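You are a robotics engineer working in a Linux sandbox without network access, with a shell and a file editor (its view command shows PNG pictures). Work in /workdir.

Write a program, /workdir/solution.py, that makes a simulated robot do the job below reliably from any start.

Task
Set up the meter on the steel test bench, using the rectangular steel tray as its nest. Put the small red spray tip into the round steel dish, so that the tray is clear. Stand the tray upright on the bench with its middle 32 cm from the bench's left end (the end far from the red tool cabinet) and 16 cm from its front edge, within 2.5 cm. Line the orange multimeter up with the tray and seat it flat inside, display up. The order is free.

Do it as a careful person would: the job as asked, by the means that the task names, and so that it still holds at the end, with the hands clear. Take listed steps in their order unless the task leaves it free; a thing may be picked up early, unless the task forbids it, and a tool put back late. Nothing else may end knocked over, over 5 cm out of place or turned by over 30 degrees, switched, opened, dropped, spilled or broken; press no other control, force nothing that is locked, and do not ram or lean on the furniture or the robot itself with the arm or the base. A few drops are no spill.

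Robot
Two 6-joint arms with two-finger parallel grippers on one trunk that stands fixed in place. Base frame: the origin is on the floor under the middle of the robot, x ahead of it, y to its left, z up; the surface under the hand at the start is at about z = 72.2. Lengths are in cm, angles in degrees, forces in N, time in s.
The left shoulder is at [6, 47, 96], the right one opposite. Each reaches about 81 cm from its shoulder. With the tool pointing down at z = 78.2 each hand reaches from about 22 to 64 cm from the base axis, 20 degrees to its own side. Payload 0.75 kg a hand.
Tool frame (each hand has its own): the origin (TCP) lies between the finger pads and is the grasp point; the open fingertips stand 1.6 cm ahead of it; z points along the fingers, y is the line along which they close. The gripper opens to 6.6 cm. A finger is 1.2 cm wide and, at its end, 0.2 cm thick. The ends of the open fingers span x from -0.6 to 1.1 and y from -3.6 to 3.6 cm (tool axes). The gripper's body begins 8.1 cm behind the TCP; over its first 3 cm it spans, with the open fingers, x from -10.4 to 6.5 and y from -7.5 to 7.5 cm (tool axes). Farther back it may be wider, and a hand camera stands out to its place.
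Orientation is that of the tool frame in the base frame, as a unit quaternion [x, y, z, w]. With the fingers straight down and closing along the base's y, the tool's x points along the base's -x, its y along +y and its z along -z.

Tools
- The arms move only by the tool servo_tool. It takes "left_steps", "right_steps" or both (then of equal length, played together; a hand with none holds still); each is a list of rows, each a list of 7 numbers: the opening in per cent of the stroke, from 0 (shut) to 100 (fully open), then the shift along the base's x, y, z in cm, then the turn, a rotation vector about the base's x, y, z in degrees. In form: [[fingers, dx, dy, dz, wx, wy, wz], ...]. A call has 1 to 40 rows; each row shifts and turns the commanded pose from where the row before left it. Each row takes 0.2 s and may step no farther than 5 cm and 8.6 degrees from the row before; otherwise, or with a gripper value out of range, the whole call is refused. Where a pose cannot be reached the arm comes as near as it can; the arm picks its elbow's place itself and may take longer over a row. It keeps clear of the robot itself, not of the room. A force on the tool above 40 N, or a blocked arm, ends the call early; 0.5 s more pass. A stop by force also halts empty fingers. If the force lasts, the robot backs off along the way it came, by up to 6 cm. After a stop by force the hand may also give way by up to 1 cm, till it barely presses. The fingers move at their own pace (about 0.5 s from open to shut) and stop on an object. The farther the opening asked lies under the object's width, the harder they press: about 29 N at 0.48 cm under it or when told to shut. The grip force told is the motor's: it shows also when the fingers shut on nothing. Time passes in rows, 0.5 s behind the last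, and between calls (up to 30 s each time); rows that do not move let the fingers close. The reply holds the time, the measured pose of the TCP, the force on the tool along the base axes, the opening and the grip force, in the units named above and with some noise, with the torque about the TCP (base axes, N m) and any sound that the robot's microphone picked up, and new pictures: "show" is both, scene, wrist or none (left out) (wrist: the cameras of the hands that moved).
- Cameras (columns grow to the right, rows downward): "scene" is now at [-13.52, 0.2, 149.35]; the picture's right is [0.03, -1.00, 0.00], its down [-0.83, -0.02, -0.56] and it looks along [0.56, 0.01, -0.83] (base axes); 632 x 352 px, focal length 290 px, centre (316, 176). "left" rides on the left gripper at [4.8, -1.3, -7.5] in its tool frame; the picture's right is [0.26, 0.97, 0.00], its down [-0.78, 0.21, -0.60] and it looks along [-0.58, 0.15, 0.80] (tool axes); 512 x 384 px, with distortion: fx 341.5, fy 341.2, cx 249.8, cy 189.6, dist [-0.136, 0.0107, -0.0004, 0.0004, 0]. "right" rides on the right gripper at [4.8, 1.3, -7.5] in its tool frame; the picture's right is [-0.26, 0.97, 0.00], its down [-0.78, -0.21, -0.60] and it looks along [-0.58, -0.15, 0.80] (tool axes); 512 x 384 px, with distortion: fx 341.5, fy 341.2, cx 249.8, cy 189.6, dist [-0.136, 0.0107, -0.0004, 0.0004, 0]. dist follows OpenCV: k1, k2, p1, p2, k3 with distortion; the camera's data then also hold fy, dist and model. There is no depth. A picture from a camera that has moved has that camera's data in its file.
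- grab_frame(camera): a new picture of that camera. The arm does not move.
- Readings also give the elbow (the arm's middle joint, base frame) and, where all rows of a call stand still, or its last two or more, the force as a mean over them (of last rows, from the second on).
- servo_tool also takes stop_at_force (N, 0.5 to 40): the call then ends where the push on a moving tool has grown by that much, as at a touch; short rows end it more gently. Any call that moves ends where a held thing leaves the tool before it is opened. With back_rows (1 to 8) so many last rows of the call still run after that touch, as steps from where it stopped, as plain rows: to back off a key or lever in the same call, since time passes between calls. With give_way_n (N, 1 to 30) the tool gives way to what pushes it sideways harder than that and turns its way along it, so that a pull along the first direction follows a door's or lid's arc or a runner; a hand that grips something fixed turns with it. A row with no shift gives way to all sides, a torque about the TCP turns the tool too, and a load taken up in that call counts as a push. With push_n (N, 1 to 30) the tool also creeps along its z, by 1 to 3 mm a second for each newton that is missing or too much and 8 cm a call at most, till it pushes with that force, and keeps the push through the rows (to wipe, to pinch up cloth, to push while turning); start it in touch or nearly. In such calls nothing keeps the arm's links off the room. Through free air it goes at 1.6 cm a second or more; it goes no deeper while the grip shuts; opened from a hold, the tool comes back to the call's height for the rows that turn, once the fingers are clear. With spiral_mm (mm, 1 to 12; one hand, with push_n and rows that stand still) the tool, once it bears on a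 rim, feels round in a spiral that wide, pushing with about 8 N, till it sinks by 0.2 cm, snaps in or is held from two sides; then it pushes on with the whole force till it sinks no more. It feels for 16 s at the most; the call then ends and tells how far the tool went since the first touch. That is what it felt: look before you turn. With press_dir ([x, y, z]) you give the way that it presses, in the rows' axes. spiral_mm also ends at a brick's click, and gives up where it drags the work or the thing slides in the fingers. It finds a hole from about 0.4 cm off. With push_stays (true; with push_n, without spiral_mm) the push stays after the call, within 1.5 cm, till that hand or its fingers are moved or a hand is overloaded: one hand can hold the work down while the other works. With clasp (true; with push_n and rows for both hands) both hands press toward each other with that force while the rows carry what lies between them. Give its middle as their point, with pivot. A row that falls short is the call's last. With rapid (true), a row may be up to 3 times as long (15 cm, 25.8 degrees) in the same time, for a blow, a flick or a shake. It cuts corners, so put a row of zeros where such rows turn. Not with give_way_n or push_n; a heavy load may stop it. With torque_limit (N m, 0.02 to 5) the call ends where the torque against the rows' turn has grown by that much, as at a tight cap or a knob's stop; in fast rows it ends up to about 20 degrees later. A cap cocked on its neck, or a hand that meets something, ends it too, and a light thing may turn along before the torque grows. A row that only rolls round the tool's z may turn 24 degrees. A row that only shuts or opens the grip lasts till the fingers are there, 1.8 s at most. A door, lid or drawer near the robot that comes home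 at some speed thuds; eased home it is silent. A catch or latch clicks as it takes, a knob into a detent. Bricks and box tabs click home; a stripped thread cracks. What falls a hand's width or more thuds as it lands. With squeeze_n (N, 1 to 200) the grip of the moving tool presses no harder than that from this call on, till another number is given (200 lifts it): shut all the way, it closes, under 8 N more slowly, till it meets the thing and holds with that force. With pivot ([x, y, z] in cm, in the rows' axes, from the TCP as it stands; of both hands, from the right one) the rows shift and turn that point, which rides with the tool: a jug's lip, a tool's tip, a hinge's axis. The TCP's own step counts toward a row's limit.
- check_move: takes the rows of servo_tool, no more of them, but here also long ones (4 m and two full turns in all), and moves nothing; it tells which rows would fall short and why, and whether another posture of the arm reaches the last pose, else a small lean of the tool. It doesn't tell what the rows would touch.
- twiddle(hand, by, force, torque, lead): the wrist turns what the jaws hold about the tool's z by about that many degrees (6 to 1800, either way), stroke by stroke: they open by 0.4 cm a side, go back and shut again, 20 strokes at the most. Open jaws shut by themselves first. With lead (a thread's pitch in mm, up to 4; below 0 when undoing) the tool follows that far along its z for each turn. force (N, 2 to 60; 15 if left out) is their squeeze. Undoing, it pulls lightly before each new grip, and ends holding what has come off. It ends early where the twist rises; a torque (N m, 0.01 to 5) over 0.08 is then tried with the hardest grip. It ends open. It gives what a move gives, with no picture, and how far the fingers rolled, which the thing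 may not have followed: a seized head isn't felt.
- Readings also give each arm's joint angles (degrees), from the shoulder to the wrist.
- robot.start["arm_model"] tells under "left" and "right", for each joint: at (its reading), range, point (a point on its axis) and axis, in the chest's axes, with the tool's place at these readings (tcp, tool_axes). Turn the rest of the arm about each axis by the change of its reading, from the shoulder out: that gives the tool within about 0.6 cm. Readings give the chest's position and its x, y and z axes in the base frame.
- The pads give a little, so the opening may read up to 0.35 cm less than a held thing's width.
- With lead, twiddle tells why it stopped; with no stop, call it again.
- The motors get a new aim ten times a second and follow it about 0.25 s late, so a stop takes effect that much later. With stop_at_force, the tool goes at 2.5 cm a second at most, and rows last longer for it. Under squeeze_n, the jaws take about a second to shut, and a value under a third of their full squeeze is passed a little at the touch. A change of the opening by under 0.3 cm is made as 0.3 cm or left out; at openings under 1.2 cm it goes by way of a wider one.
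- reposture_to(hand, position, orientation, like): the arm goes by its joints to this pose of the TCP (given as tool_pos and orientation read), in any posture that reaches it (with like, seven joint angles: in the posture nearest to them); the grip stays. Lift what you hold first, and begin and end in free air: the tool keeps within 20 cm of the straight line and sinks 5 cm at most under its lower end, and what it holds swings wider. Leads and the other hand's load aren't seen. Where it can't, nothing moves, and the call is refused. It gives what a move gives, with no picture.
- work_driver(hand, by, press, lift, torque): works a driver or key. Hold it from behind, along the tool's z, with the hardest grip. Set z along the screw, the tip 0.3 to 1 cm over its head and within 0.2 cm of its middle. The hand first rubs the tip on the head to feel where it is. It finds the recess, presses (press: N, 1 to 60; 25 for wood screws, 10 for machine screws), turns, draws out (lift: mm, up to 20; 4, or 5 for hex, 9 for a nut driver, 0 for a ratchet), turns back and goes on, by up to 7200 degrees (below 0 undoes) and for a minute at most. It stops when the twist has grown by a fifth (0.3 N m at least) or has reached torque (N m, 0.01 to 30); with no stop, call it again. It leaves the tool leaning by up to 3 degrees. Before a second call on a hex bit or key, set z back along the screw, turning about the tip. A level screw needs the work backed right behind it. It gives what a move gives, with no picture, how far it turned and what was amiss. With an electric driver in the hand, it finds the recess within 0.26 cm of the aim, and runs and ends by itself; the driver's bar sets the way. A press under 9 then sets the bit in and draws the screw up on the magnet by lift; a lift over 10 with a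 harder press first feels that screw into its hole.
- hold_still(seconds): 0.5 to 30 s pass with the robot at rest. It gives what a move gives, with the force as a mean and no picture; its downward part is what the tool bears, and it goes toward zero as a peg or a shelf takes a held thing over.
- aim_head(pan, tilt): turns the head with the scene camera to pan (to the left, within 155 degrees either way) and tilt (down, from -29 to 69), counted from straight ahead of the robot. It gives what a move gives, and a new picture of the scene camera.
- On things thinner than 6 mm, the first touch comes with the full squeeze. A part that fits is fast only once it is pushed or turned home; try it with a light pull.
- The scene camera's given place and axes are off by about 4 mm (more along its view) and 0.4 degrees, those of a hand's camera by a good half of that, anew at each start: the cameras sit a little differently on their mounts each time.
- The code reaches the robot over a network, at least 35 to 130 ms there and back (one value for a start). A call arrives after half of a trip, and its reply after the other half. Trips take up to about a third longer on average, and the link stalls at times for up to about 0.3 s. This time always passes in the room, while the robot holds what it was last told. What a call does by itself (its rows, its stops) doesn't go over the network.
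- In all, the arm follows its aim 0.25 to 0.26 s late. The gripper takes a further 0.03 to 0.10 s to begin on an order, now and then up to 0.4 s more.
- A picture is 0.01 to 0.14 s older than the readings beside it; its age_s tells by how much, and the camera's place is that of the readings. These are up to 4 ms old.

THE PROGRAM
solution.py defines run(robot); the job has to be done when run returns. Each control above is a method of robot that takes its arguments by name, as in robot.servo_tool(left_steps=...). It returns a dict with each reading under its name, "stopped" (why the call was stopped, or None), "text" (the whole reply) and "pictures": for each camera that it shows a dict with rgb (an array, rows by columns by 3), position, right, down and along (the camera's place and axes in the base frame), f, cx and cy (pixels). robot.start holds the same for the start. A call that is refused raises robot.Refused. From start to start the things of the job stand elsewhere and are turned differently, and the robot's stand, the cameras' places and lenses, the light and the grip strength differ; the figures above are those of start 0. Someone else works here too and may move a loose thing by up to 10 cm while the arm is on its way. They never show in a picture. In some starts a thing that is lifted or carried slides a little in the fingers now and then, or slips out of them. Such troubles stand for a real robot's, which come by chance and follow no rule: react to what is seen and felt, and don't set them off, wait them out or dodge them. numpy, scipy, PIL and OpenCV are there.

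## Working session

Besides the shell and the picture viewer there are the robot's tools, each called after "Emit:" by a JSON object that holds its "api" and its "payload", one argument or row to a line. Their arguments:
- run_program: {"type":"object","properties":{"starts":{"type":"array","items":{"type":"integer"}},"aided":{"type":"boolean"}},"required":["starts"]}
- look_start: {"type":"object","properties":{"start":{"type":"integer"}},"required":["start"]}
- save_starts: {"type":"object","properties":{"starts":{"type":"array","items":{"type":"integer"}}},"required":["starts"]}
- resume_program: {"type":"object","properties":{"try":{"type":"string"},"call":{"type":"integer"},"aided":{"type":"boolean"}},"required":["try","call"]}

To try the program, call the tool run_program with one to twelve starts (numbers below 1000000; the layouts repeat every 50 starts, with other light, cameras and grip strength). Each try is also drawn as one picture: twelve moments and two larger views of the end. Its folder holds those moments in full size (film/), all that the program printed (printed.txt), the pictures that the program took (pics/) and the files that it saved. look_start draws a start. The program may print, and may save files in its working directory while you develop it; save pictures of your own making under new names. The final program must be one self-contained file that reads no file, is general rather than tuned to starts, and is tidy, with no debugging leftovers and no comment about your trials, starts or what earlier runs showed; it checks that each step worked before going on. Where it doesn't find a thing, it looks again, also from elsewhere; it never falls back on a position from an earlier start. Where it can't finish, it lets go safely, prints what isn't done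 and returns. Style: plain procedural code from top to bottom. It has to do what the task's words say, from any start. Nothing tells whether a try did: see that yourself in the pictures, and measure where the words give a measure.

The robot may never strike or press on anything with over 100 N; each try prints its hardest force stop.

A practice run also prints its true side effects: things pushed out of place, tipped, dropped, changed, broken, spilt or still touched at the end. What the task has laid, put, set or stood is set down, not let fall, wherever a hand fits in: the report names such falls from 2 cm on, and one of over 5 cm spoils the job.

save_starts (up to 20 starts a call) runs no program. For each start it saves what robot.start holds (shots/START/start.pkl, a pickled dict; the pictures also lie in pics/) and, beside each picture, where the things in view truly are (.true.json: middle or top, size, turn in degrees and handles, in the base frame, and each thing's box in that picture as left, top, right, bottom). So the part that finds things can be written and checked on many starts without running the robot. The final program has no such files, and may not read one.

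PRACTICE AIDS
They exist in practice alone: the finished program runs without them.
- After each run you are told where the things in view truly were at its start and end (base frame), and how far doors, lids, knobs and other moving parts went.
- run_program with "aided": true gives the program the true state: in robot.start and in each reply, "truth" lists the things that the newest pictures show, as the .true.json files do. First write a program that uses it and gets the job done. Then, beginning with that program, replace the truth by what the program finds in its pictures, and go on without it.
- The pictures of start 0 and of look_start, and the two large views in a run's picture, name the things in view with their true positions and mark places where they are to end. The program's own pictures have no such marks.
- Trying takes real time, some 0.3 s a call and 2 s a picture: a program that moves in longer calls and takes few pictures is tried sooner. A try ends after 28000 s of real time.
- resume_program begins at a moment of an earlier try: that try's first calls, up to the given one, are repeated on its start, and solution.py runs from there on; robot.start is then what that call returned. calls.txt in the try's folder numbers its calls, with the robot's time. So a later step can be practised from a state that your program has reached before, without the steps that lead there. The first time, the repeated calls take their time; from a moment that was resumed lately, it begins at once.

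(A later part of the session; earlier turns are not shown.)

View /workdir/viz/sc0.png

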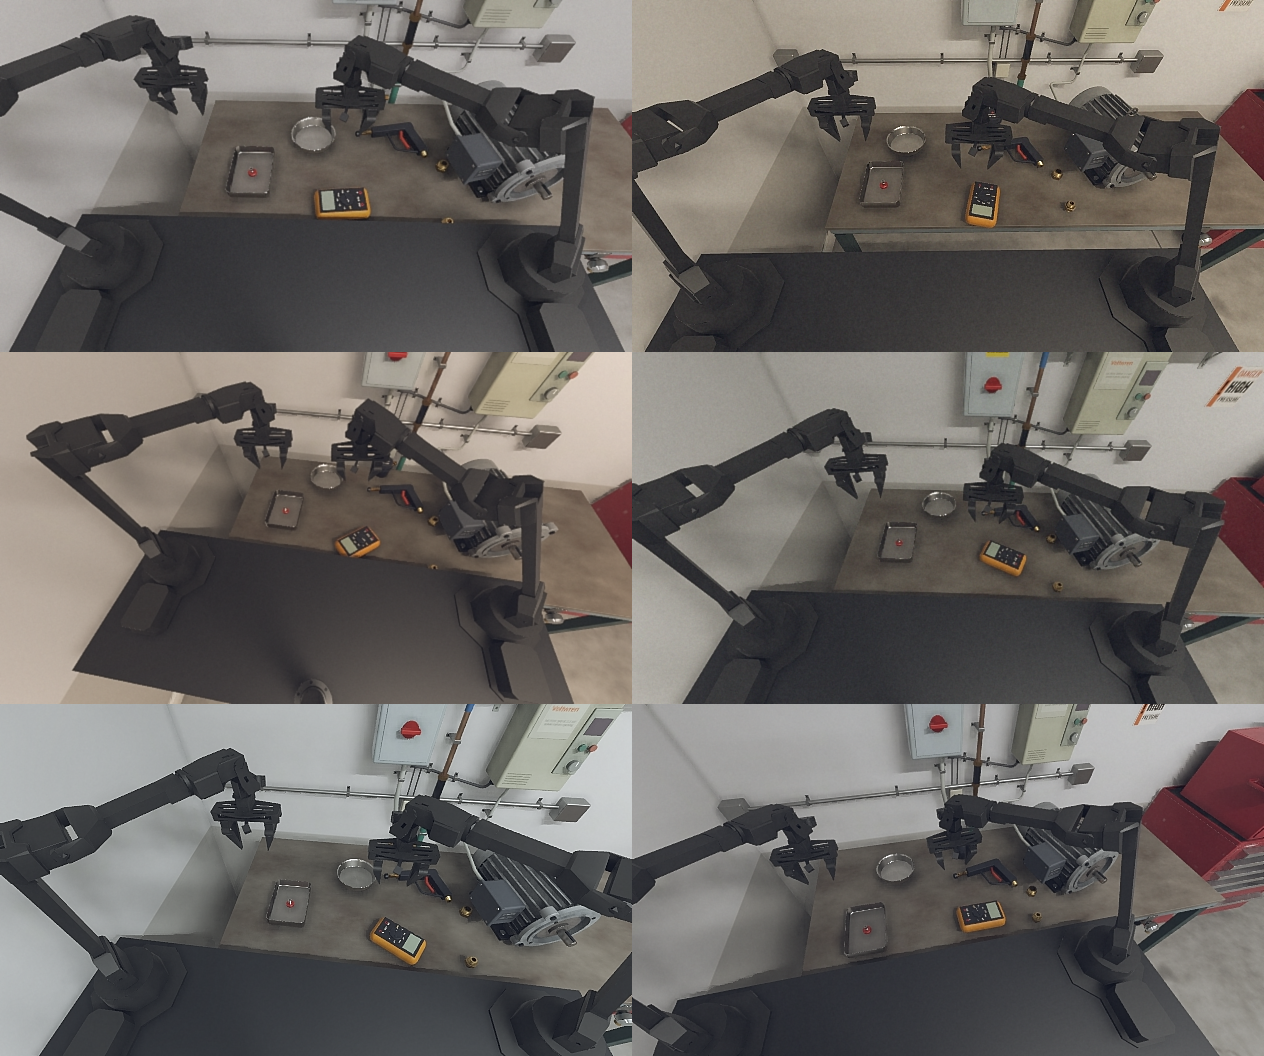

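View /workdir/viz/sc1.png

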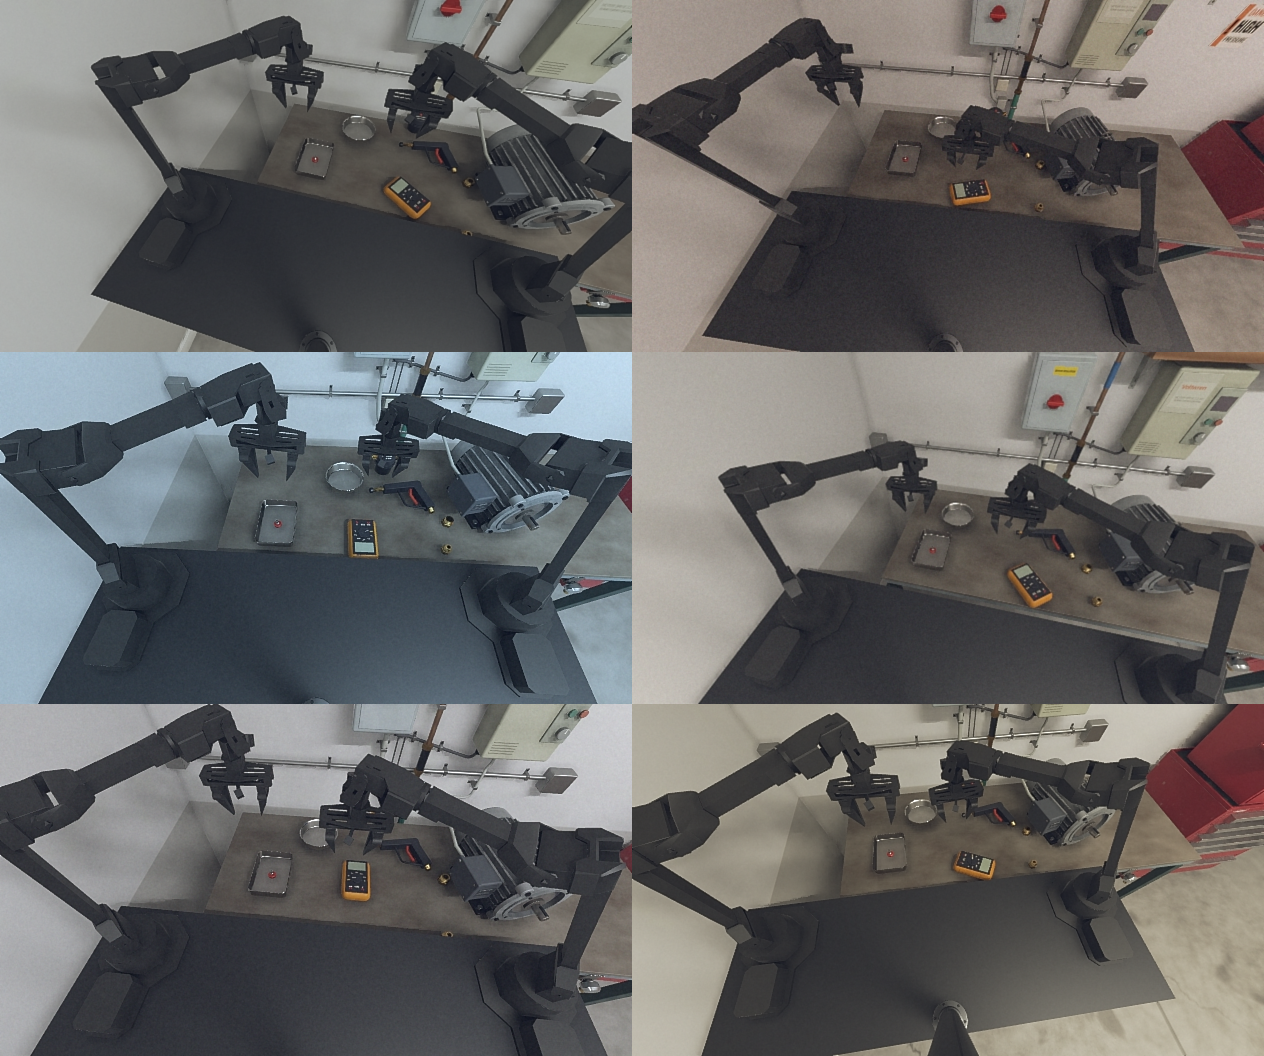

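```bash
cd /workdir; python3 - <<'E'
import cv2,numpy as np,json
L=[]
for i in range(30):
    for c in ['left','right']:
        for t in json.load(open(f'shots/{i}/pics/000_{c}.true.json'))['things']:
            if t['name']=='orange multimeter': print(i,c,t['box']); L.append((t['box'][3]-t['box'][1],i,c))
L.sort(reverse=True)
ims=[cv2.imread(f'shots/{i}/pics/000_{c}.png') for _,i,c in L[:6]]
cv2.imwrite('viz/a.png',np.vstack([np.hstack(ims[:3]),np.hstack(ims[3:])]))
E
```

```text
Traceback (most recent call last):
  File "<stdin>", line 6, in <module>
KeyError: 'box'
```

View /workdir/viz/a.png

```text
The path /workdir/viz/a.png does not exist. Please provide a valid path.
```

Emit:
{"api": "look_start", "payload": {
  "start": 1
}}

```text
time: 0.0
left_tool_pos: [42.37, 23.66, 100.51]
left_orientation: [0.001, 1.0, 0.004, -0.005]
left_force: [-0.4, -0.6, 0.4]
left_torque: [0.01, 0.03, -0.01]
left_gripper_width: 6.6
left_grasp_force: 0.2
left_joint angles: [32.7, 15.2, 0.0, 80.4, 0.0, 85.2, 32.5]
left_elbow: [17.49, 39.61, 123.37]
right_tool_pos: [34.43, -8.05, 98.07]
right_orientation: [0.0, 1.0, -0.005, -0.003]
right_force: [0.3, -0.5, -0.8]
right_torque: [0.01, -0.04, 0.01]
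right_gripper_width: 6.6
right_grasp_force: 0.1
right_joint angles: [53.9, 26.2, 0.0, 68.0, 0.0, 86.5, 53.8]
right_elbow: [17.01, -32.01, 120.3]
chest position: [-0.01, -0.01, 96.0]
chest axes: [[1.0, -0.0002, 0.0], [0.0002, 1.0, 0.0], [0.0, 0.0, 1.0]]
head pan, tilt: [-0.9, 50.1]
pictures: runs/003_start1/pics/000_scene.png, runs/003_start1/pics/000_right.png, runs/003_start1/pics/000_left.png
```

```bash
cd /workdir; python3 - <<'E'
import cv2,numpy as np,json
L=[]
for i in range(30):
    for c in ['left','right']:
        for t in json.load(open(f'shots/{i}/pics/000_{c}.true.json'))['things']:
            if t['name']=='orange multimeter' and 'box' in t: L.append((t['box'][3]-t['box'][1],i,c))
L.sort(reverse=True)
print(L[:6])
ims=[cv2.imread(f'shots/{i}/pics/000_{c}.png') for _,i,c in L[:6]]
cv2.imwrite('viz/a.png',np.vstack([np.hstack(ims[:3]),np.hstack(ims[3:])]))
E
```

```text
[(177, 1, 'right'), (170, 19, 'right'), (168, 18, 'right'), (163, 7, 'right'), (162, 24, 'right'), (152, 9, 'right')]
```

View /workdir/viz/a.png

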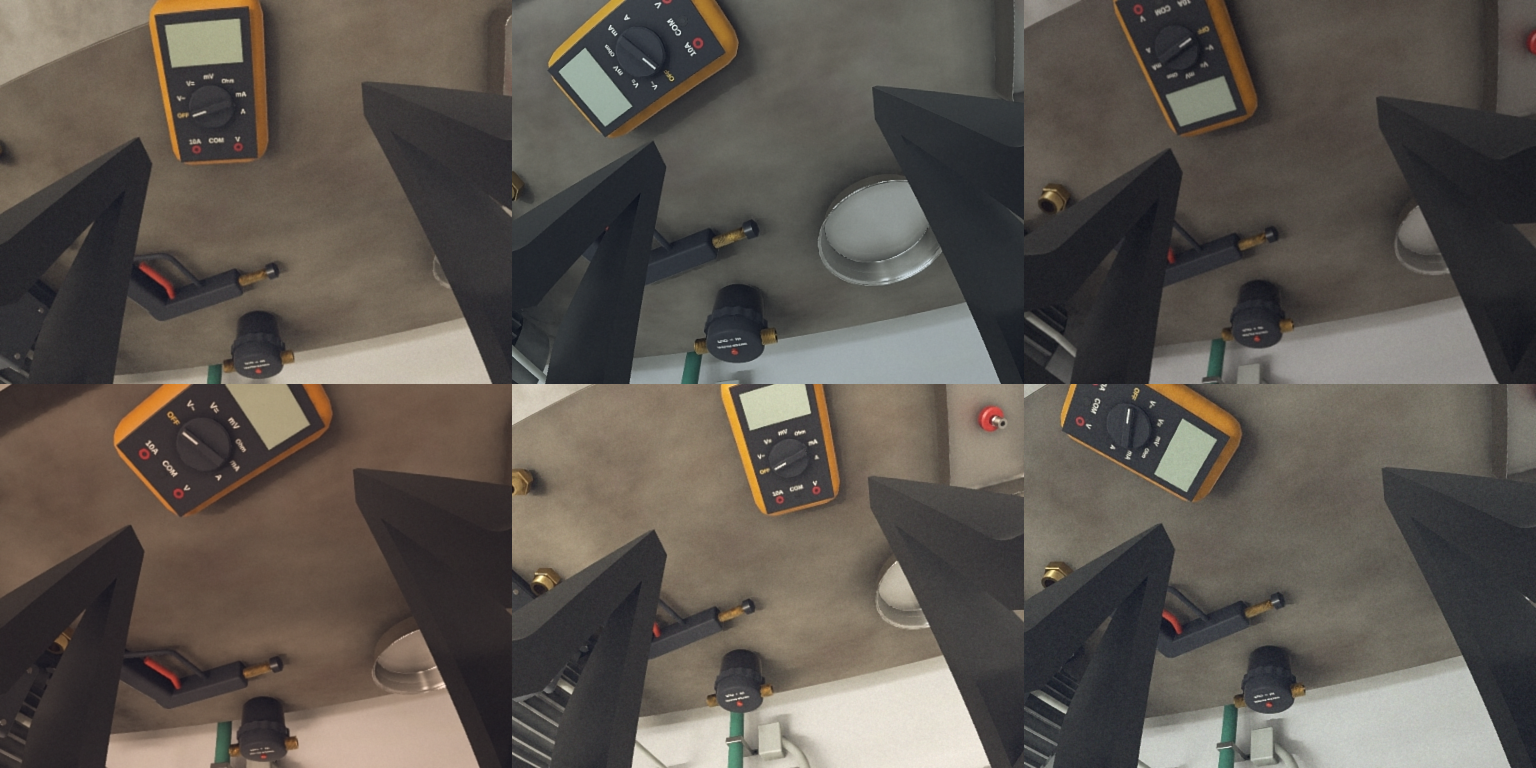

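View /workdir/runs/003_start1/pics/000_scene.png

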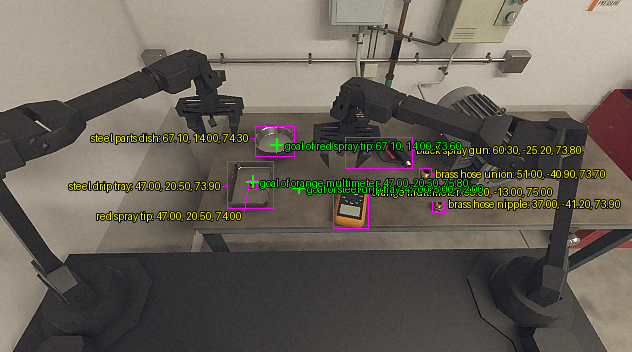

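```bash
cd /workdir; cat shots/1/pics/000_right.true.json; echo; cat > dev/camerr.py <<'E'
import json,pickle,numpy as np,cv2
def proj(p,P):
    R=np.array([p['right'],p['down'],p['along']]); q=(np.atleast_2d(P)-p['position'])@R.T
    x,y=q[:,0]/q[:,2],q[:,1]/q[:,2]
    if 'dist' in p:
        k1,k2,p1,p2,_=p['dist']; r=x*x+y*y; s=1+k1*r+k2*r*r
        x,y=x*s+2*p1*x*y+p2*(r+2*x*x),y*s+p1*(r+2*y*y)+2*p2*x*y
    return np.c_[p['cx']+p['f']*x,p['cy']+p.get('fy',p['f'])*y]
for i in range(30):
    s=pickle.load(open(f'shots/{i}/start.pkl','rb'))
    out=[]
    for c in ['scene','left','right']:
        p=s['pictures'][c]
        for t in json.load(open(f'shots/{i}/pics/000_{c}.true.json'))['things']:
            if t['name'] in('red spray tip','brass hose union') and 'box' in t:
                b=t['box']; u=proj(p,t['centre'])[0]
                if b[0]>0 and b[1]>0: out.append(f"{c}:{t['name'][:3]} {np.round(np.degrees((np.array([b[0]+b[2],b[1]+b[3]])/2-u)/p['f']),1)}")
    print(i,out, s['pictures']['left']['f'],s['pictures']['left']['dist'][0])
E
python3 dev/camerr.py
```

```text
{"time_s": 0.0, "things": [{"name": "red spray tip", "centre": [47.0, 20.5, 74.0], "size": [2.8, 2.8, 2.9], "yaw": -90.0, "tilt": 0, "foot_top_z": [72.6, 75.5]}, {"name": "parts dish", "top": [67.1, 14.0, 73.6], "size": [9.4, 9.4], "yaw": -113.0}, {"name": "steel drip tray", "centre": [47.0, 20.5, 73.9], "size": [13.0, 18.0, 3.5], "yaw": -90.0, "tilt": 0, "foot_top_z": [72.2, 75.7], "box": [477, -3, 526, 98]}, {"name": "the steel test bench", "top": [52.0, 10.0, 72.2], "size": [40.0, 32.0], "yaw": -90.0}, {"name": "orange multimeter", "centre": [38.0, -13.0, 75.0], "size": [9.8, 16.0, 5.6], "yaw": 77.0, "tilt": 0, "foot_top_z": [72.2, 77.8], "box": [146, -11, 268, 166]}, {"name": "drip tray", "top":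 [47.0, 20.5, 72.6], "size": [12.4, 17.4], "yaw": -90.0}, {"name": "steel parts dish", "centre": [67.1, 14.0, 74.3], "size": [15.0, 14.6, 4.2], "yaw": -113.0, "tilt": 0, "foot_top_z": [72.2, 76.4], "box": [429, 198, 530, 290]}, {"name": "brass hose nipple", "centre": [37.0, -41.2, 73.9], "size": [3.5, 3.0, 3.5], "yaw": -50.0, "tilt": 0, "foot_top_z": [72.2, 75.7], "box": [-29, 139, 2, 169]}, {"name": "black spray gun", "centre": [60.3, -25.2, 73.8], "size": [22.3, 14.9, 3.2], "yaw": -80.0, "tilt": 0, "foot_top_z": [72.2, 75.4], "box": [126, 253, 280, 322]}, {"name": "brass hose union", "centre": [51.0, -40.9, 73.7], "size": [3.9, 3.4, 3.0], "yaw": -110.0, "tilt": 0, "foot_top_z": [72.2, 75.2]}]}
0 ['scene:red [0.2 0.1]', 'scene:bra [-0.3  0. ]'] 341.5 -0.136
1 ['scene:red [-0.3 -0.1]', 'scene:bra [-0.5  0.1]', 'left:red [ 0.1 -0.8]'] 341.5 -0.136
2 ['scene:red [-0.4 -0.2]', 'left:red [ 1.6 -1.3]'] 341.5 -0.136
3 ['scene:red [0.1 0.1]', 'scene:bra [-0.   0.2]', 'left:red [2.7 2.7]'] 341.5 -0.136
4 ['scene:red [-0.2  0.4]', 'scene:bra [-0.3  0.1]', 'left:red [2.1 0.8]', 'right:bra [-0.2 -0.6]'] 341.5 -0.136
5 ['scene:red [0.5 0.4]', 'scene:bra [0.2 0.4]'] 341.5 -0.136
6 ['scene:red [0.2 0.1]', 'left:red [-0.   0.9]'] 341.5 -0.136
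7 ['scene:red [-0.1  0.1]', 'scene:bra [-0.1  0.4]', 'left:red [ 2.1 -0.9]', 'right:bra [ 2.2 -0.3]'] 341.5 -0.136
8 ['scene:red [0.3 0.6]', 'scene:bra [0.1 0.6]', 'left:red [-2.9 -0.3]'] 341.5 -0.136
9 ['scene:red [ 0.1 -0.2]', 'scene:bra [ 0.1 -0.3]', 'left:red [1.6 0.4]', 'right:bra [1.4 0.9]'] 341.5 -0.136
10 ['scene:red [-0.2  0.1]', 'left:red [ 1.6 -1.2]', 'right:red [-5.6 -1. ]'] 341.5 -0.136
11 ['scene:red [0.4 0.2]', 'scene:bra [ 0. -0.]', 'left:red [-0.1  1.7]', 'right:red [-2.8  2.3]'] 341.5 -0.136
12 ['scene:red [0.4 0. ]', 'left:red [ 0.8 -1.1]'] 341.5 -0.136
13 ['scene:red [-0.2 -0. ]', 'scene:bra [-0.3 -0.1]'] 341.5 -0.136
14 ['scene:red [0.2 0.1]', 'scene:bra [0.1 0. ]', 'right:red [-5.6  5.6]'] 341.5 -0.136
15 ['scene:red [0.2 0.2]', 'right:red [-1.1  0.4]'] 341.5 -0.136
16 ['scene:red [0.  0.1]', 'scene:bra [0.1 0.1]', 'left:red [-1.4  1.6]'] 341.5 -0.136
17 ['scene:red [0.2 0.1]'] 341.5 -0.136
18 ['scene:red [-0.3 -0.4]', 'scene:bra [-0.2 -0.4]', 'left:red [-1.9 -1.5]', 'right:red [-2.9  0.8]', 'right:bra [1.2 2.3]'] 341.5 -0.136
19 ['scene:red [0.2 0.4]', 'scene:bra [0.2 0.3]', 'left:red [-1.5  2.1]'] 341.5 -0.136
20 ['scene:red [ 0.  -0.3]', 'left:red [1.1 2.6]', 'right:red [ 0.9 -1.2]'] 341.5 -0.136
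21 ['scene:red [ 0.1 -0.4]', 'scene:bra [ 0.  -0.2]', 'right:red [-3.1  3.5]'] 341.5 -0.136
22 ['scene:red [0.5 0.6]', 'scene:bra [0.  0.6]'] 341.5 -0.136
23 ['scene:red [-0.3  0.6]', 'scene:bra [-0.5  0.4]', 'left:red [-0.4 -0.2]', 'right:bra [3.2 0.1]'] 341.5 -0.136
24 ['scene:red [-0.1  0. ]', 'left:red [-1.1  0.4]', 'right:red [-2.6 -1.5]'] 341.5 -0.136
25 ['scene:red [0.4 0.2]', 'scene:bra [-0.2  0. ]'] 341.5 -0.136
26 ['scene:red [-0.3  0.3]', 'left:red [ 0.1 -2. ]'] 341.5 -0.136
27 ['scene:red [-0.6  0. ]', 'right:red [ 0.9 -1.4]'] 341.5 -0.136
28 ['scene:red [0.5 0.2]', 'scene:bra [0.1 0. ]', 'left:red [-1.3 -0.7]', 'right:red [-5.6  3.3]'] 341.5 -0.136
29 ['scene:red [-0.2 -0.5]', 'right:red [ 1.4 -4.4]'] 341.5 -0.136
```

```bash
cd /workdir; cat > dev/ex1.py <<'E'
import numpy as np, pickle
from scipy.spatial.transform import Rotation as Rot
DOWN=Rot.from_quat([0,1,0,0])
def run(robot):
    s=robot.start
    cmd={h:[np.array(s[h+'_tool_pos']),Rot.from_quat(s[h+'_orientation'])] for h in('left','right')}
    log=[]
    def go(show='none',step=3.5,grip=100,**tg):
        n=1
        for h,(p,r) in tg.items():
            n=max(n,int(np.ceil(np.linalg.norm(np.array(p)-cmd[h][0])/step)),int(np.ceil(np.degrees((r*cmd[h][1].inv()).magnitude())/7)))
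        kw={}
        for h,(p,r) in tg.items():
            kw[h+'_steps']=[[grip,*((np.array(p)-cmd[h][0])/n),*((r*cmd[h][1].inv()).as_rotvec(degrees=True)/n)]]*n+[[grip,0,0,0,0,0,0]]*2
            cmd[h]=[np.array(p,float),r]
        o=robot.servo_tool(show=show,**kw)
        for h in tg:
            print(h,'cmd',np.round(cmd[h][0],2),'err',np.round(np.array(o[h+'_tool_pos'])-cmd[h][0],2),np.round((Rot.from_quat(o[h+'_orientation'])*cmd[h][1].inv()).as_rotvec(degrees=True),1),'F',o[h+'_force'],o[h+'_joint angles'],o['stopped'],o['time'])
        log.append(o)
        return o
    def ori(az,tilt,roll=0):
        return Rot.from_euler('z',az,degrees=True)*Rot.from_euler('y',-tilt,degrees=True)*Rot.from_euler('z',roll,degrees=True)*DOWN
    o=go(show='scene',left=([30,45,105],ori(0,0)),right=([28,-38,108],ori(0,0)))
    print(o['text']); print(o.keys())
    o=robot.aim_head(pan=0,tilt=55); log.append(o); print(o['text'])
    go(show='both',left=([47,20.5,92],ori(-30,10)),right=([38,-13,95],ori(45,0)))
    go(show='both',left=([47,20.5,82],ori(-30,10)),right=([38,-13,84],ori(45,0)))
    go(show='both',left=([47,20.5,92],ori(-30,10)),right=([37,-26,90],ori(77,45,180-180)))
    go(show='both',left=([60,16,88],ori(-30,35)),right=([36,-26,78],ori(77,55,0)))
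    go(show='both',left=([60,16,92],ori(-30,35)),right=([36,-26,92],ori(77,45,0)))
    go(show='both',left=([34,30,92],ori(-30,0)),right=([27,-13,90],ori(0,30,0)))
    go(show='both',left=([34,30,92],ori(-30,-20)),right=([25,-10,82],ori(-10,40,0)))
    print(robot.check_move(left_steps=[[100,30,-40,-15,0,0,0]]))
    pickle.dump(log,open('log.pkl','wb'))
E
cp dev/ex1.py solution.py
```

```text
(no output)
```

Emit:
{"api": "run_program", "payload": {
  "starts": [1],
  "aided": true
}}

```text
start 1: the program ran to its end; ended at 20 s after 10 calls; force stops 0; side effects: none; picture: runs/004_start1/film.png
truly, at the start (base frame, cm): red spray tip middle [47.0, 20.5, 74.0], turned -90.0 degrees; parts dish top [67.1, 14.0, 73.6], turned -113.0 degrees; steel drip tray middle [47.0, 20.5, 73.9], turned -90.0 degrees; the steel test bench top [52.0, 10.0, 72.2], turned -90.0 degrees; orange multimeter middle [38.0, -13.0, 75.0], turned 77.0 degrees; drip tray top [47.0, 20.5, 72.6], turned -90.0 degrees; steel parts dish middle [67.1, 14.0, 74.3], turned -113.0 degrees; brass hose nipple middle [37.0, -41.2, 73.9], turned -50.0 degrees; black spray gun middle [60.3, -25.2, 73.8], turned -80.0 degrees; brass hose union middle [51.0, -40.9, 73.7], turned -110.0 degrees
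truly, at the end (base frame, cm): red spray tip middle [47.0, 20.5, 74.0], turned -90.0 degrees; parts dish top [67.1, 14.0, 73.6], turned -113.0 degrees; steel drip tray middle [47.0, 20.5, 73.9], turned -90.0 degrees; the steel test bench top [52.0, 10.0, 72.2], turned -90.0 degrees; orange multimeter middle [38.0, -13.0, 75.0], turned 77.0 degrees; drip tray top [47.0, 20.5, 72.6], turned -90.0 degrees; brass hose nipple middle [37.0, -41.2, 73.9], turned -50.0 degrees; brass hose union middle [51.0, -40.9, 73.7], turned -110.0 degrees; steel parts dish middle [67.1, 14.0, 74.3], turned -113.0 degrees; black spray gun middle [60.3, -25.2, 73.8], turned -80.0 degrees
truly, parts that move: motor shaft turns from 0 (shut) to 360 (open) degrees: 0 at the start, 0 to 0 on the way, 0 at the end
.7, -162.3] None 13.5
left cmd [60. 16. 92.] err [-0.78  0.16 -2.89] [ 0.8  2.7 -0.6] F [-1.6, 0.3, -8.7] [29.8, 36.8, 0.0, 73.6, 1.6, 37.3, -1.6] None 15.3
right cmd [ 36. -26.  92.] err [-0.35 -0.44 -0.57] [-0.1  2.6  0.7] F [1.5, 1.1, -11.0] [14.0, 0.1, 0.0, 132.5, 62.3, 46.3, -107.7] None 15.3
left cmd [34. 30. 92.] err [ 0.05  0.03 -0.13] [-0.3  0.6  0.3] F [13.9, -7.3, -2.4] [30.8, 0.8, 0.0, 117.1, 0.7, 62.4, 0.7] None 18.8
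right cmd [ 27. -13.  90.] err [-0.1  -0.44  0.58] [ 0.3 -0.3  0.6] F [-3.0, -14.0, -0.3] [72.0, 8.5, 0.0, 116.0, -37.6, 51.2, 94.4] None 18.8
left cmd [34. 30. 92.] err [-0.39  0.13  0.55] [-0.8 -0.2  0.4] F [-13.8, 7.0, -2.7] [30.9, 11.6, 0.0, 103.7, 1.0, 84.2, 0.8] None 20.3
right cmd [ 25. -10.  82.] err [-0.02 -0.54  0.51] [ 0.1 -0.3  0.9] F [-2.0, -14.9, 4.0] [80.8, 26.9, 0.0, 111.1, -51.7, 55.2, 125.6] None 20.3
{'stopped': None, 'text': 'left hand would fall short: row 1 (row 1: joint 2 at its end (1 is at the shoulder); short by 29.3 cm and 0.0 degrees; no clear posture reaches the last pose from here)', 'left hand would fall short': 'row 1 (row 1: joint 2 at its end (1 is at the shoulder); short by 29.3 cm and 0.0 degrees; no clear posture reaches the last pose from here)', 'truth': [{'name': 'red spray tip', 'centre': [47.0, 20.5, 74.0], 'size': [2.8, 2.8, 2.9], 'yaw': -90.0, 'tilt': 0, 'foot_top_z': [72.6, 75.5]}, {'name': 'parts dish', 'top': [67.1, 14.0, 73.6], 'size': [9.4, 9.4], 'yaw': -113.0}, {'name': 'steel drip tray', 'centre': [47.0, 20.5, 73.9], 'size': [13.0, 18.0, 3.5], 'yaw': -90.0, 'tilt': 0, 'foot_top_z': [72.2, 75.7]}, {'name': 'the steel test bench', 'top': [52.0, 10.0, 72.2], 'size': [40.0, 32.0], 'yaw': -90.0}, {'name': 'orange multimeter', 'centre': [38.0, -13.0, 75.0], 'size': [9.8, 16.0, 5.6], 'yaw': 77.0, 'tilt': 0, 'foot_top_z': [72.2, 77.8]}, {'name': 'drip tray', 'top': [47.0, 20.5, 72.6], 'size': [12.4, 17.4], 'yaw': -90.0}, {'name': 'brass hose nipple', 'centre': [37.0, -41.2, 73.9], 'size': [3.5, 3.0, 3.5], 'yaw': -50.0, 'tilt': 0, 'foot_top_z': [72.2, 75.7]}, {'name': 'brass hose union', 'centre': [51.0, -40.9, 73.7], 'size': [3.9, 3.4, 3.0], 'yaw': -110.0, 'tilt': 0, 'foot_top_z': [72.2, 75.2]}, {'name': 'steel parts dish', 'centre':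 [67.1, 14.0, 74.3], 'size': [15.0, 14.6, 4.2], 'yaw': -113.0, 'tilt': 0, 'foot_top_z': [72.2, 76.4]}, {'name': 'black spray gun', 'centre': [60.3, -25.2, 73.8], 'size': [22.3, 14.9, 3.2], 'yaw': -80.0, 'tilt': 0, 'foot_top_z': [72.2, 75.4]}], 'pictures': {}}
```

```bash
cd /workdir; ls -R runs/004_start1 | head -70; cut -c1-250 runs/004_start1/printed.txt; cat runs/004_start1/calls.txt | cut -c1-200
```

```text
runs/004_start1:
calls.txt
film
film.png
log.pkl
pics
printed.txt
solution.py

runs/004_start1/film:
00_0s.png
01_3s.png
02_4s.png
03_7s.png
04_9s.png
05_11s.png
06_11s.png
07_13s.png
08_15s.png
09_19s.png
10_20s.png
11_20s.png

runs/004_start1/pics:
000_left.json
000_left.png
000_right.json
000_right.png
000_scene.json
000_scene.png
001_scene.json
001_scene.png
002_scene.json
002_scene.png
003_left.json
003_left.png
003_right.json
003_right.png
003_scene.json
003_scene.png
004_left.json
004_left.png
004_right.json
004_right.png
004_scene.json
004_scene.png
005_left.json
005_left.png
005_right.json
005_right.png
005_scene.json
005_scene.png
006_left.json
006_left.png
006_right.json
006_right.png
006_scene.json
006_scene.png
007_left.json
007_left.png
007_right.json
007_right.png
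007_scene.json
007_scene.png
008_left.json
008_left.png
008_right.json
008_right.png
008_scene.json
008_scene.png
left cmd [ 30.  45. 105.] err [ 0.42 -0.31  0.39] [-0.5  0.3  0. ] F [13.7, -2.8, 5.5] [5.0, -21.3, 0.0, 112.7, 0.4, 88.9, 4.9] None 3.0
right cmd [ 28. -38. 108.] err [0.5  0.41 0.61] [0.5 0.  0. ] F [11.5, 6.4, 6.2] [22.4, -21.7, 0.0, 106.8, 0.4, 94.8, 22.4] None 3.0
time: 3.0
left_tool_pos: [30.42, 44.69, 105.39]
left_orientation: [0.0, 1.0, -0.004, -0.003]
left_force: [13.7, -2.8, 5.5]
left_mean force: [13.23, -2.34, 5.41]
left_torque: [0.08, -0.2, 0.03]
left_gripper_width: 6.6
left_grasp_force: 0.1
left_joint angles: [5.0, -21.3, 0.0, 112.7, 0.4, 88.9, 4.9]
left_elbow: [0.69, 47.5, 126.1]
right_tool_pos: [28.5, -37.59, 108.61]
right_orientation: [0.0, 1.0, 0.004, 0.0]
right_force: [11.5, 6.4, 6.2]
right_mean force: [11.18, 6.07, 5.61]
right_torque: [0.09, -0.43, -0.09]
right_gripper_width: 6.6
right_grasp_force: 0.0
right_joint angles: [22.4, -21.7, 0.0, 106.8, 0.4, 94.8, 22.4]
right_elbow: [0.9, -49.11, 126.12]
left joints allow a turn about the tool's z of: [180.0, -170.0]
right joints allow a turn about the tool's z of: [150.0, -190.0]
chest position: [-0.01, -0.01, 96.0]
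chest axes: [[1.0, 0.0, 0.0], [0.0, 1.0, 0.0], [0.0, 0.0, 1.0]]
head pan, tilt: [-0.9, 50.1]
dict_keys(['stopped', 'text', 'time', 'left_tool_pos', 'left_orientation', 'left_force', 'left_mean force', 'left_torque', 'left_gripper_width', 'left_grasp_force', 'left_joint angles', 'left_elbow', 'right_tool_pos', 'right_orientation', 'right_forc
time: 4.1
left_tool_pos: [30.4, 44.7, 105.37]
left_orientation: [0.0, 1.0, -0.004, -0.003]
left_force: [12.8, -2.4, 3.9]
left_torque: [0.12, -0.21, -0.01]
left_gripper_width: 6.6
left_grasp_force: 0.0
left_joint angles: [5.0, -21.3, 0.0, 112.8, 0.5, 88.9, 4.9]
left_elbow: [0.69, 47.5, 126.1]
right_tool_pos: [28.48, -37.61, 108.59]
right_orientation: [0.0, 1.0, 0.004, -0.001]
right_force: [10.3, 7.0, 4.9]
right_torque: [0.08, -0.4, -0.07]
right_gripper_width: 6.6
right_grasp_force: 0.0
right_joint angles: [22.4, -21.7, 0.0, 106.9, 0.4, 94.8, 22.4]
right_elbow: [0.9, -49.11, 126.12]
chest position: [-0.01, -0.01, 96.0]
chest axes: [[1.0, 0.0, 0.0], [0.0, 1.0, 0.0], [0.0, 0.0, 1.0]]
head pan, tilt: [-0.1, 55.0]
left cmd [47.  20.5 92. ] err [-0.34  0.31  0.11] [-0.6  0.6  0.2] F [-15.2, 10.4, -0.1] [32.7, 21.7, 0.0, 87.5, 0.3, 61.0, 2.8] None 7.1
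right cmd [ 38. -13.  95.] err [-0.12 -0.48  0.43] [ 0.6  0.9 -0.6] F [-14.2, -14.8, -3.1] [46.0, 22.4, 0.0, 79.2, 1.1, 78.6, 1.3] None 7.1
left cmd [47.  20.5 82. ] err [-0.06  0.02  0.71] [-1.1 -0.3  0. ] F [1.9, -2.7, 5.6] [32.8, 29.9, 0.0, 94.1, 0.3, 45.3, 2.6] None 8.9
right cmd [ 38. -13.  84.] err [ 0.04 -0.23  0.84] [ 0.8  0.5 -0.3] F [3.3, 2.6, 6.3] [46.1, 29.8, 0.0, 88.5, 1.1, 61.6, 0.9] None 8.9
left cmd [47.  20.5 92. ] err [-0.55  0.32 -1.77] [ 0.5  2.1 -0. ] F [-1.2, 0.7, -9.8] [32.8, 23.8, 0.0, 87.7, 0.3, 60.6, 2.6] None 11.5
right cmd [ 37. -26.  90.] err [ 0.    0.13 -0.07] [-0.1  2.2  1. ] F [10.8, 5.5, -6.0] [14.4, 4.5, 0.0, 130.5, 64.9, 44.8, -111.2] None 11.5
left cmd [60. 16. 88.] err [-0.63  0.07 -0.15] [-0.2  0.6 -0.4] F [-16.3, 7.3, 2.2] [29.8, 37.1, 0.0, 76.5, 1.5, 31.8, -1.6] None 13.5
right cmd [ 36. -26.  78.] err [-0.07 -0.03  0.76] [0.  0.6 1.1] F [-3.4, 1.4, 7.1] [10.5, 29.1, 0.0, 136.8, 101.8, 50.7, -162.3] None 13.5
left cmd [60. 16. 92.] err [-0.78  0.16 -2.89] [ 0.8  2.7 -0.6] F [-1.6, 0.3, -8.7] [29.8, 36.8, 0.0, 73.6, 1.6, 37.3, -1.6] None 15.3
right cmd [ 36. -26.  92.] err [-0.35 -0.44 -0.57] [-0.1  2.6  0.7] F [1.5, 1.1, -11.0] [14.0, 0.1, 0.0, 132.5, 62.3, 46.3, -107.7] None 15.3
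left cmd [34. 30. 92.] err [ 0.05  0.03 -0.13] [-0.3  0.6  0.3] F [13.9, -7.3, -2.4] [30.8, 0.8, 0.0, 117.1, 0.7, 62.4, 0.7] None 18.8
right cmd [ 27. -13.  90.] err [-0.1  -0.44  0.58] [ 0.3 -0.3  0.6] F [-3.0, -14.0, -0.3] [72.0, 8.5, 0.0, 116.0, -37.6, 51.2, 94.4] None 18.8
left cmd [34. 30. 92.] err [-0.39  0.13  0.55] [-0.8 -0.2  0.4] F [-13.8, 7.0, -2.7] [30.9, 11.6, 0.0, 103.7, 1.0, 84.2, 0.8] None 20.3
right cmd [ 25. -10.  82.] err [-0.02 -0.54  0.51] [ 0.1 -0.3  0.9] F [-2.0, -14.9, 4.0] [80.8, 26.9, 0.0, 111.1, -51.7, 55.2, 125.6] None 20.3
{'stopped': None, 'text': 'left hand would fall short: row 1 (row 1: joint 2 at its end (1 is at the shoulder); short by 29.3 cm and 0.0 degrees; no clear posture reaches the last pose from here)', 'left hand would fall short': 'row 1 (row 1: joint 2
1 3.0 s servo_tool
2 4.1 s aim_head
3 7.1 s servo_tool
4 8.9 s servo_tool
5 11.5 s servo_tool
6 13.5 s servo_tool
7 15.3 s servo_tool
8 18.8 s servo_tool
9 20.3 s servo_tool
10 20.4 s check_move
```

View /workdir/runs/004_start1/film.png

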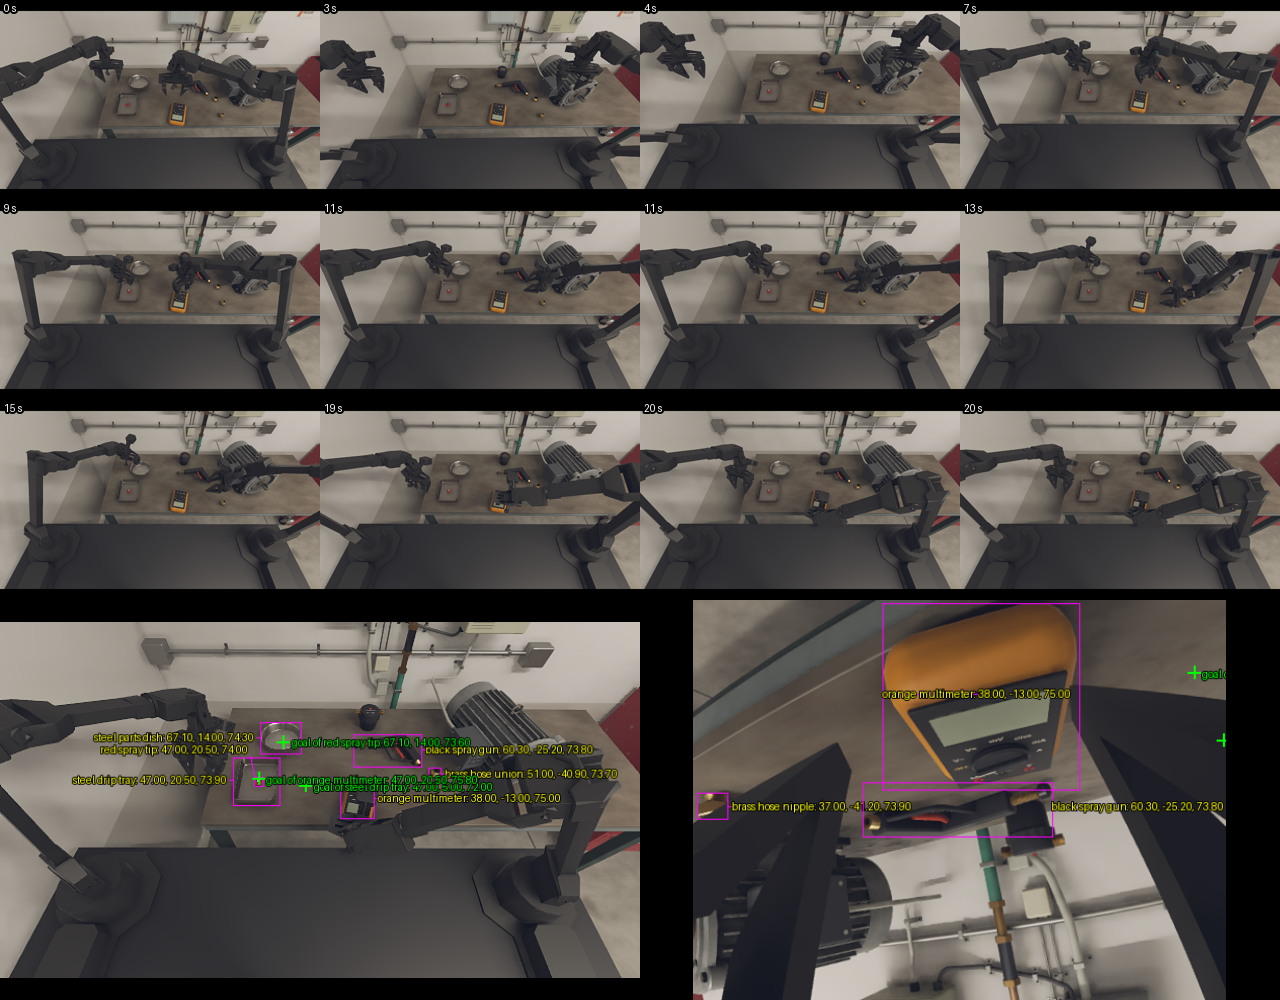

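```bash
cd /workdir; cat > dev/mont.py <<'E'
import sys,cv2,numpy as np
# mont.py out cols scale files...
out,cols,sc=sys.argv[1],int(sys.argv[2]),float(sys.argv[3])
ims=[]
for f in sys.argv[4:]:
    im=cv2.imread(f)
    if im is None: continue
    im=cv2.resize(im,None,fx=sc,fy=sc,interpolation=cv2.INTER_AREA if sc<1 else cv2.INTER_CUBIC)
    cv2.putText(im,'/'.join(f.split('/')[-3:])[-34:],(3,12),0,0.4,(0,255,255),1); ims.append(im)
H=max(i.shape[0] for i in ims);W=max(i.shape[1] for i in ims)
ims=[cv2.copyMakeBorder(i,0,H-i.shape[0],0,W-i.shape[1],0) for i in ims]
while len(ims)%cols: ims.append(np.zeros_like(ims[0]))
cv2.imwrite(out,np.vstack([np.hstack(ims[i:i+cols]) for i in range(0,len(ims),cols)]))
E
P=runs/004_start1/pics; python3 dev/mont.py viz/a.png 3 1 $P/003_right.png $P/004_right.png $P/005_right.png $P/006_right.png $P/008_right.png $P/003_left.png $P/004_left.png $P/006_left.png $P/008_left.png
python3 - <<'E'
import cv2
im=cv2.imread('/workdir/runs/004_start1/pics/002_scene.png'); cv2.imwrite('/workdir/viz/b.png',cv2.resize(im[70:250,180:480],None,fx=4,fy=4,interpolation=cv2.INTER_CUBIC))
E
```

```text
(no output)
```

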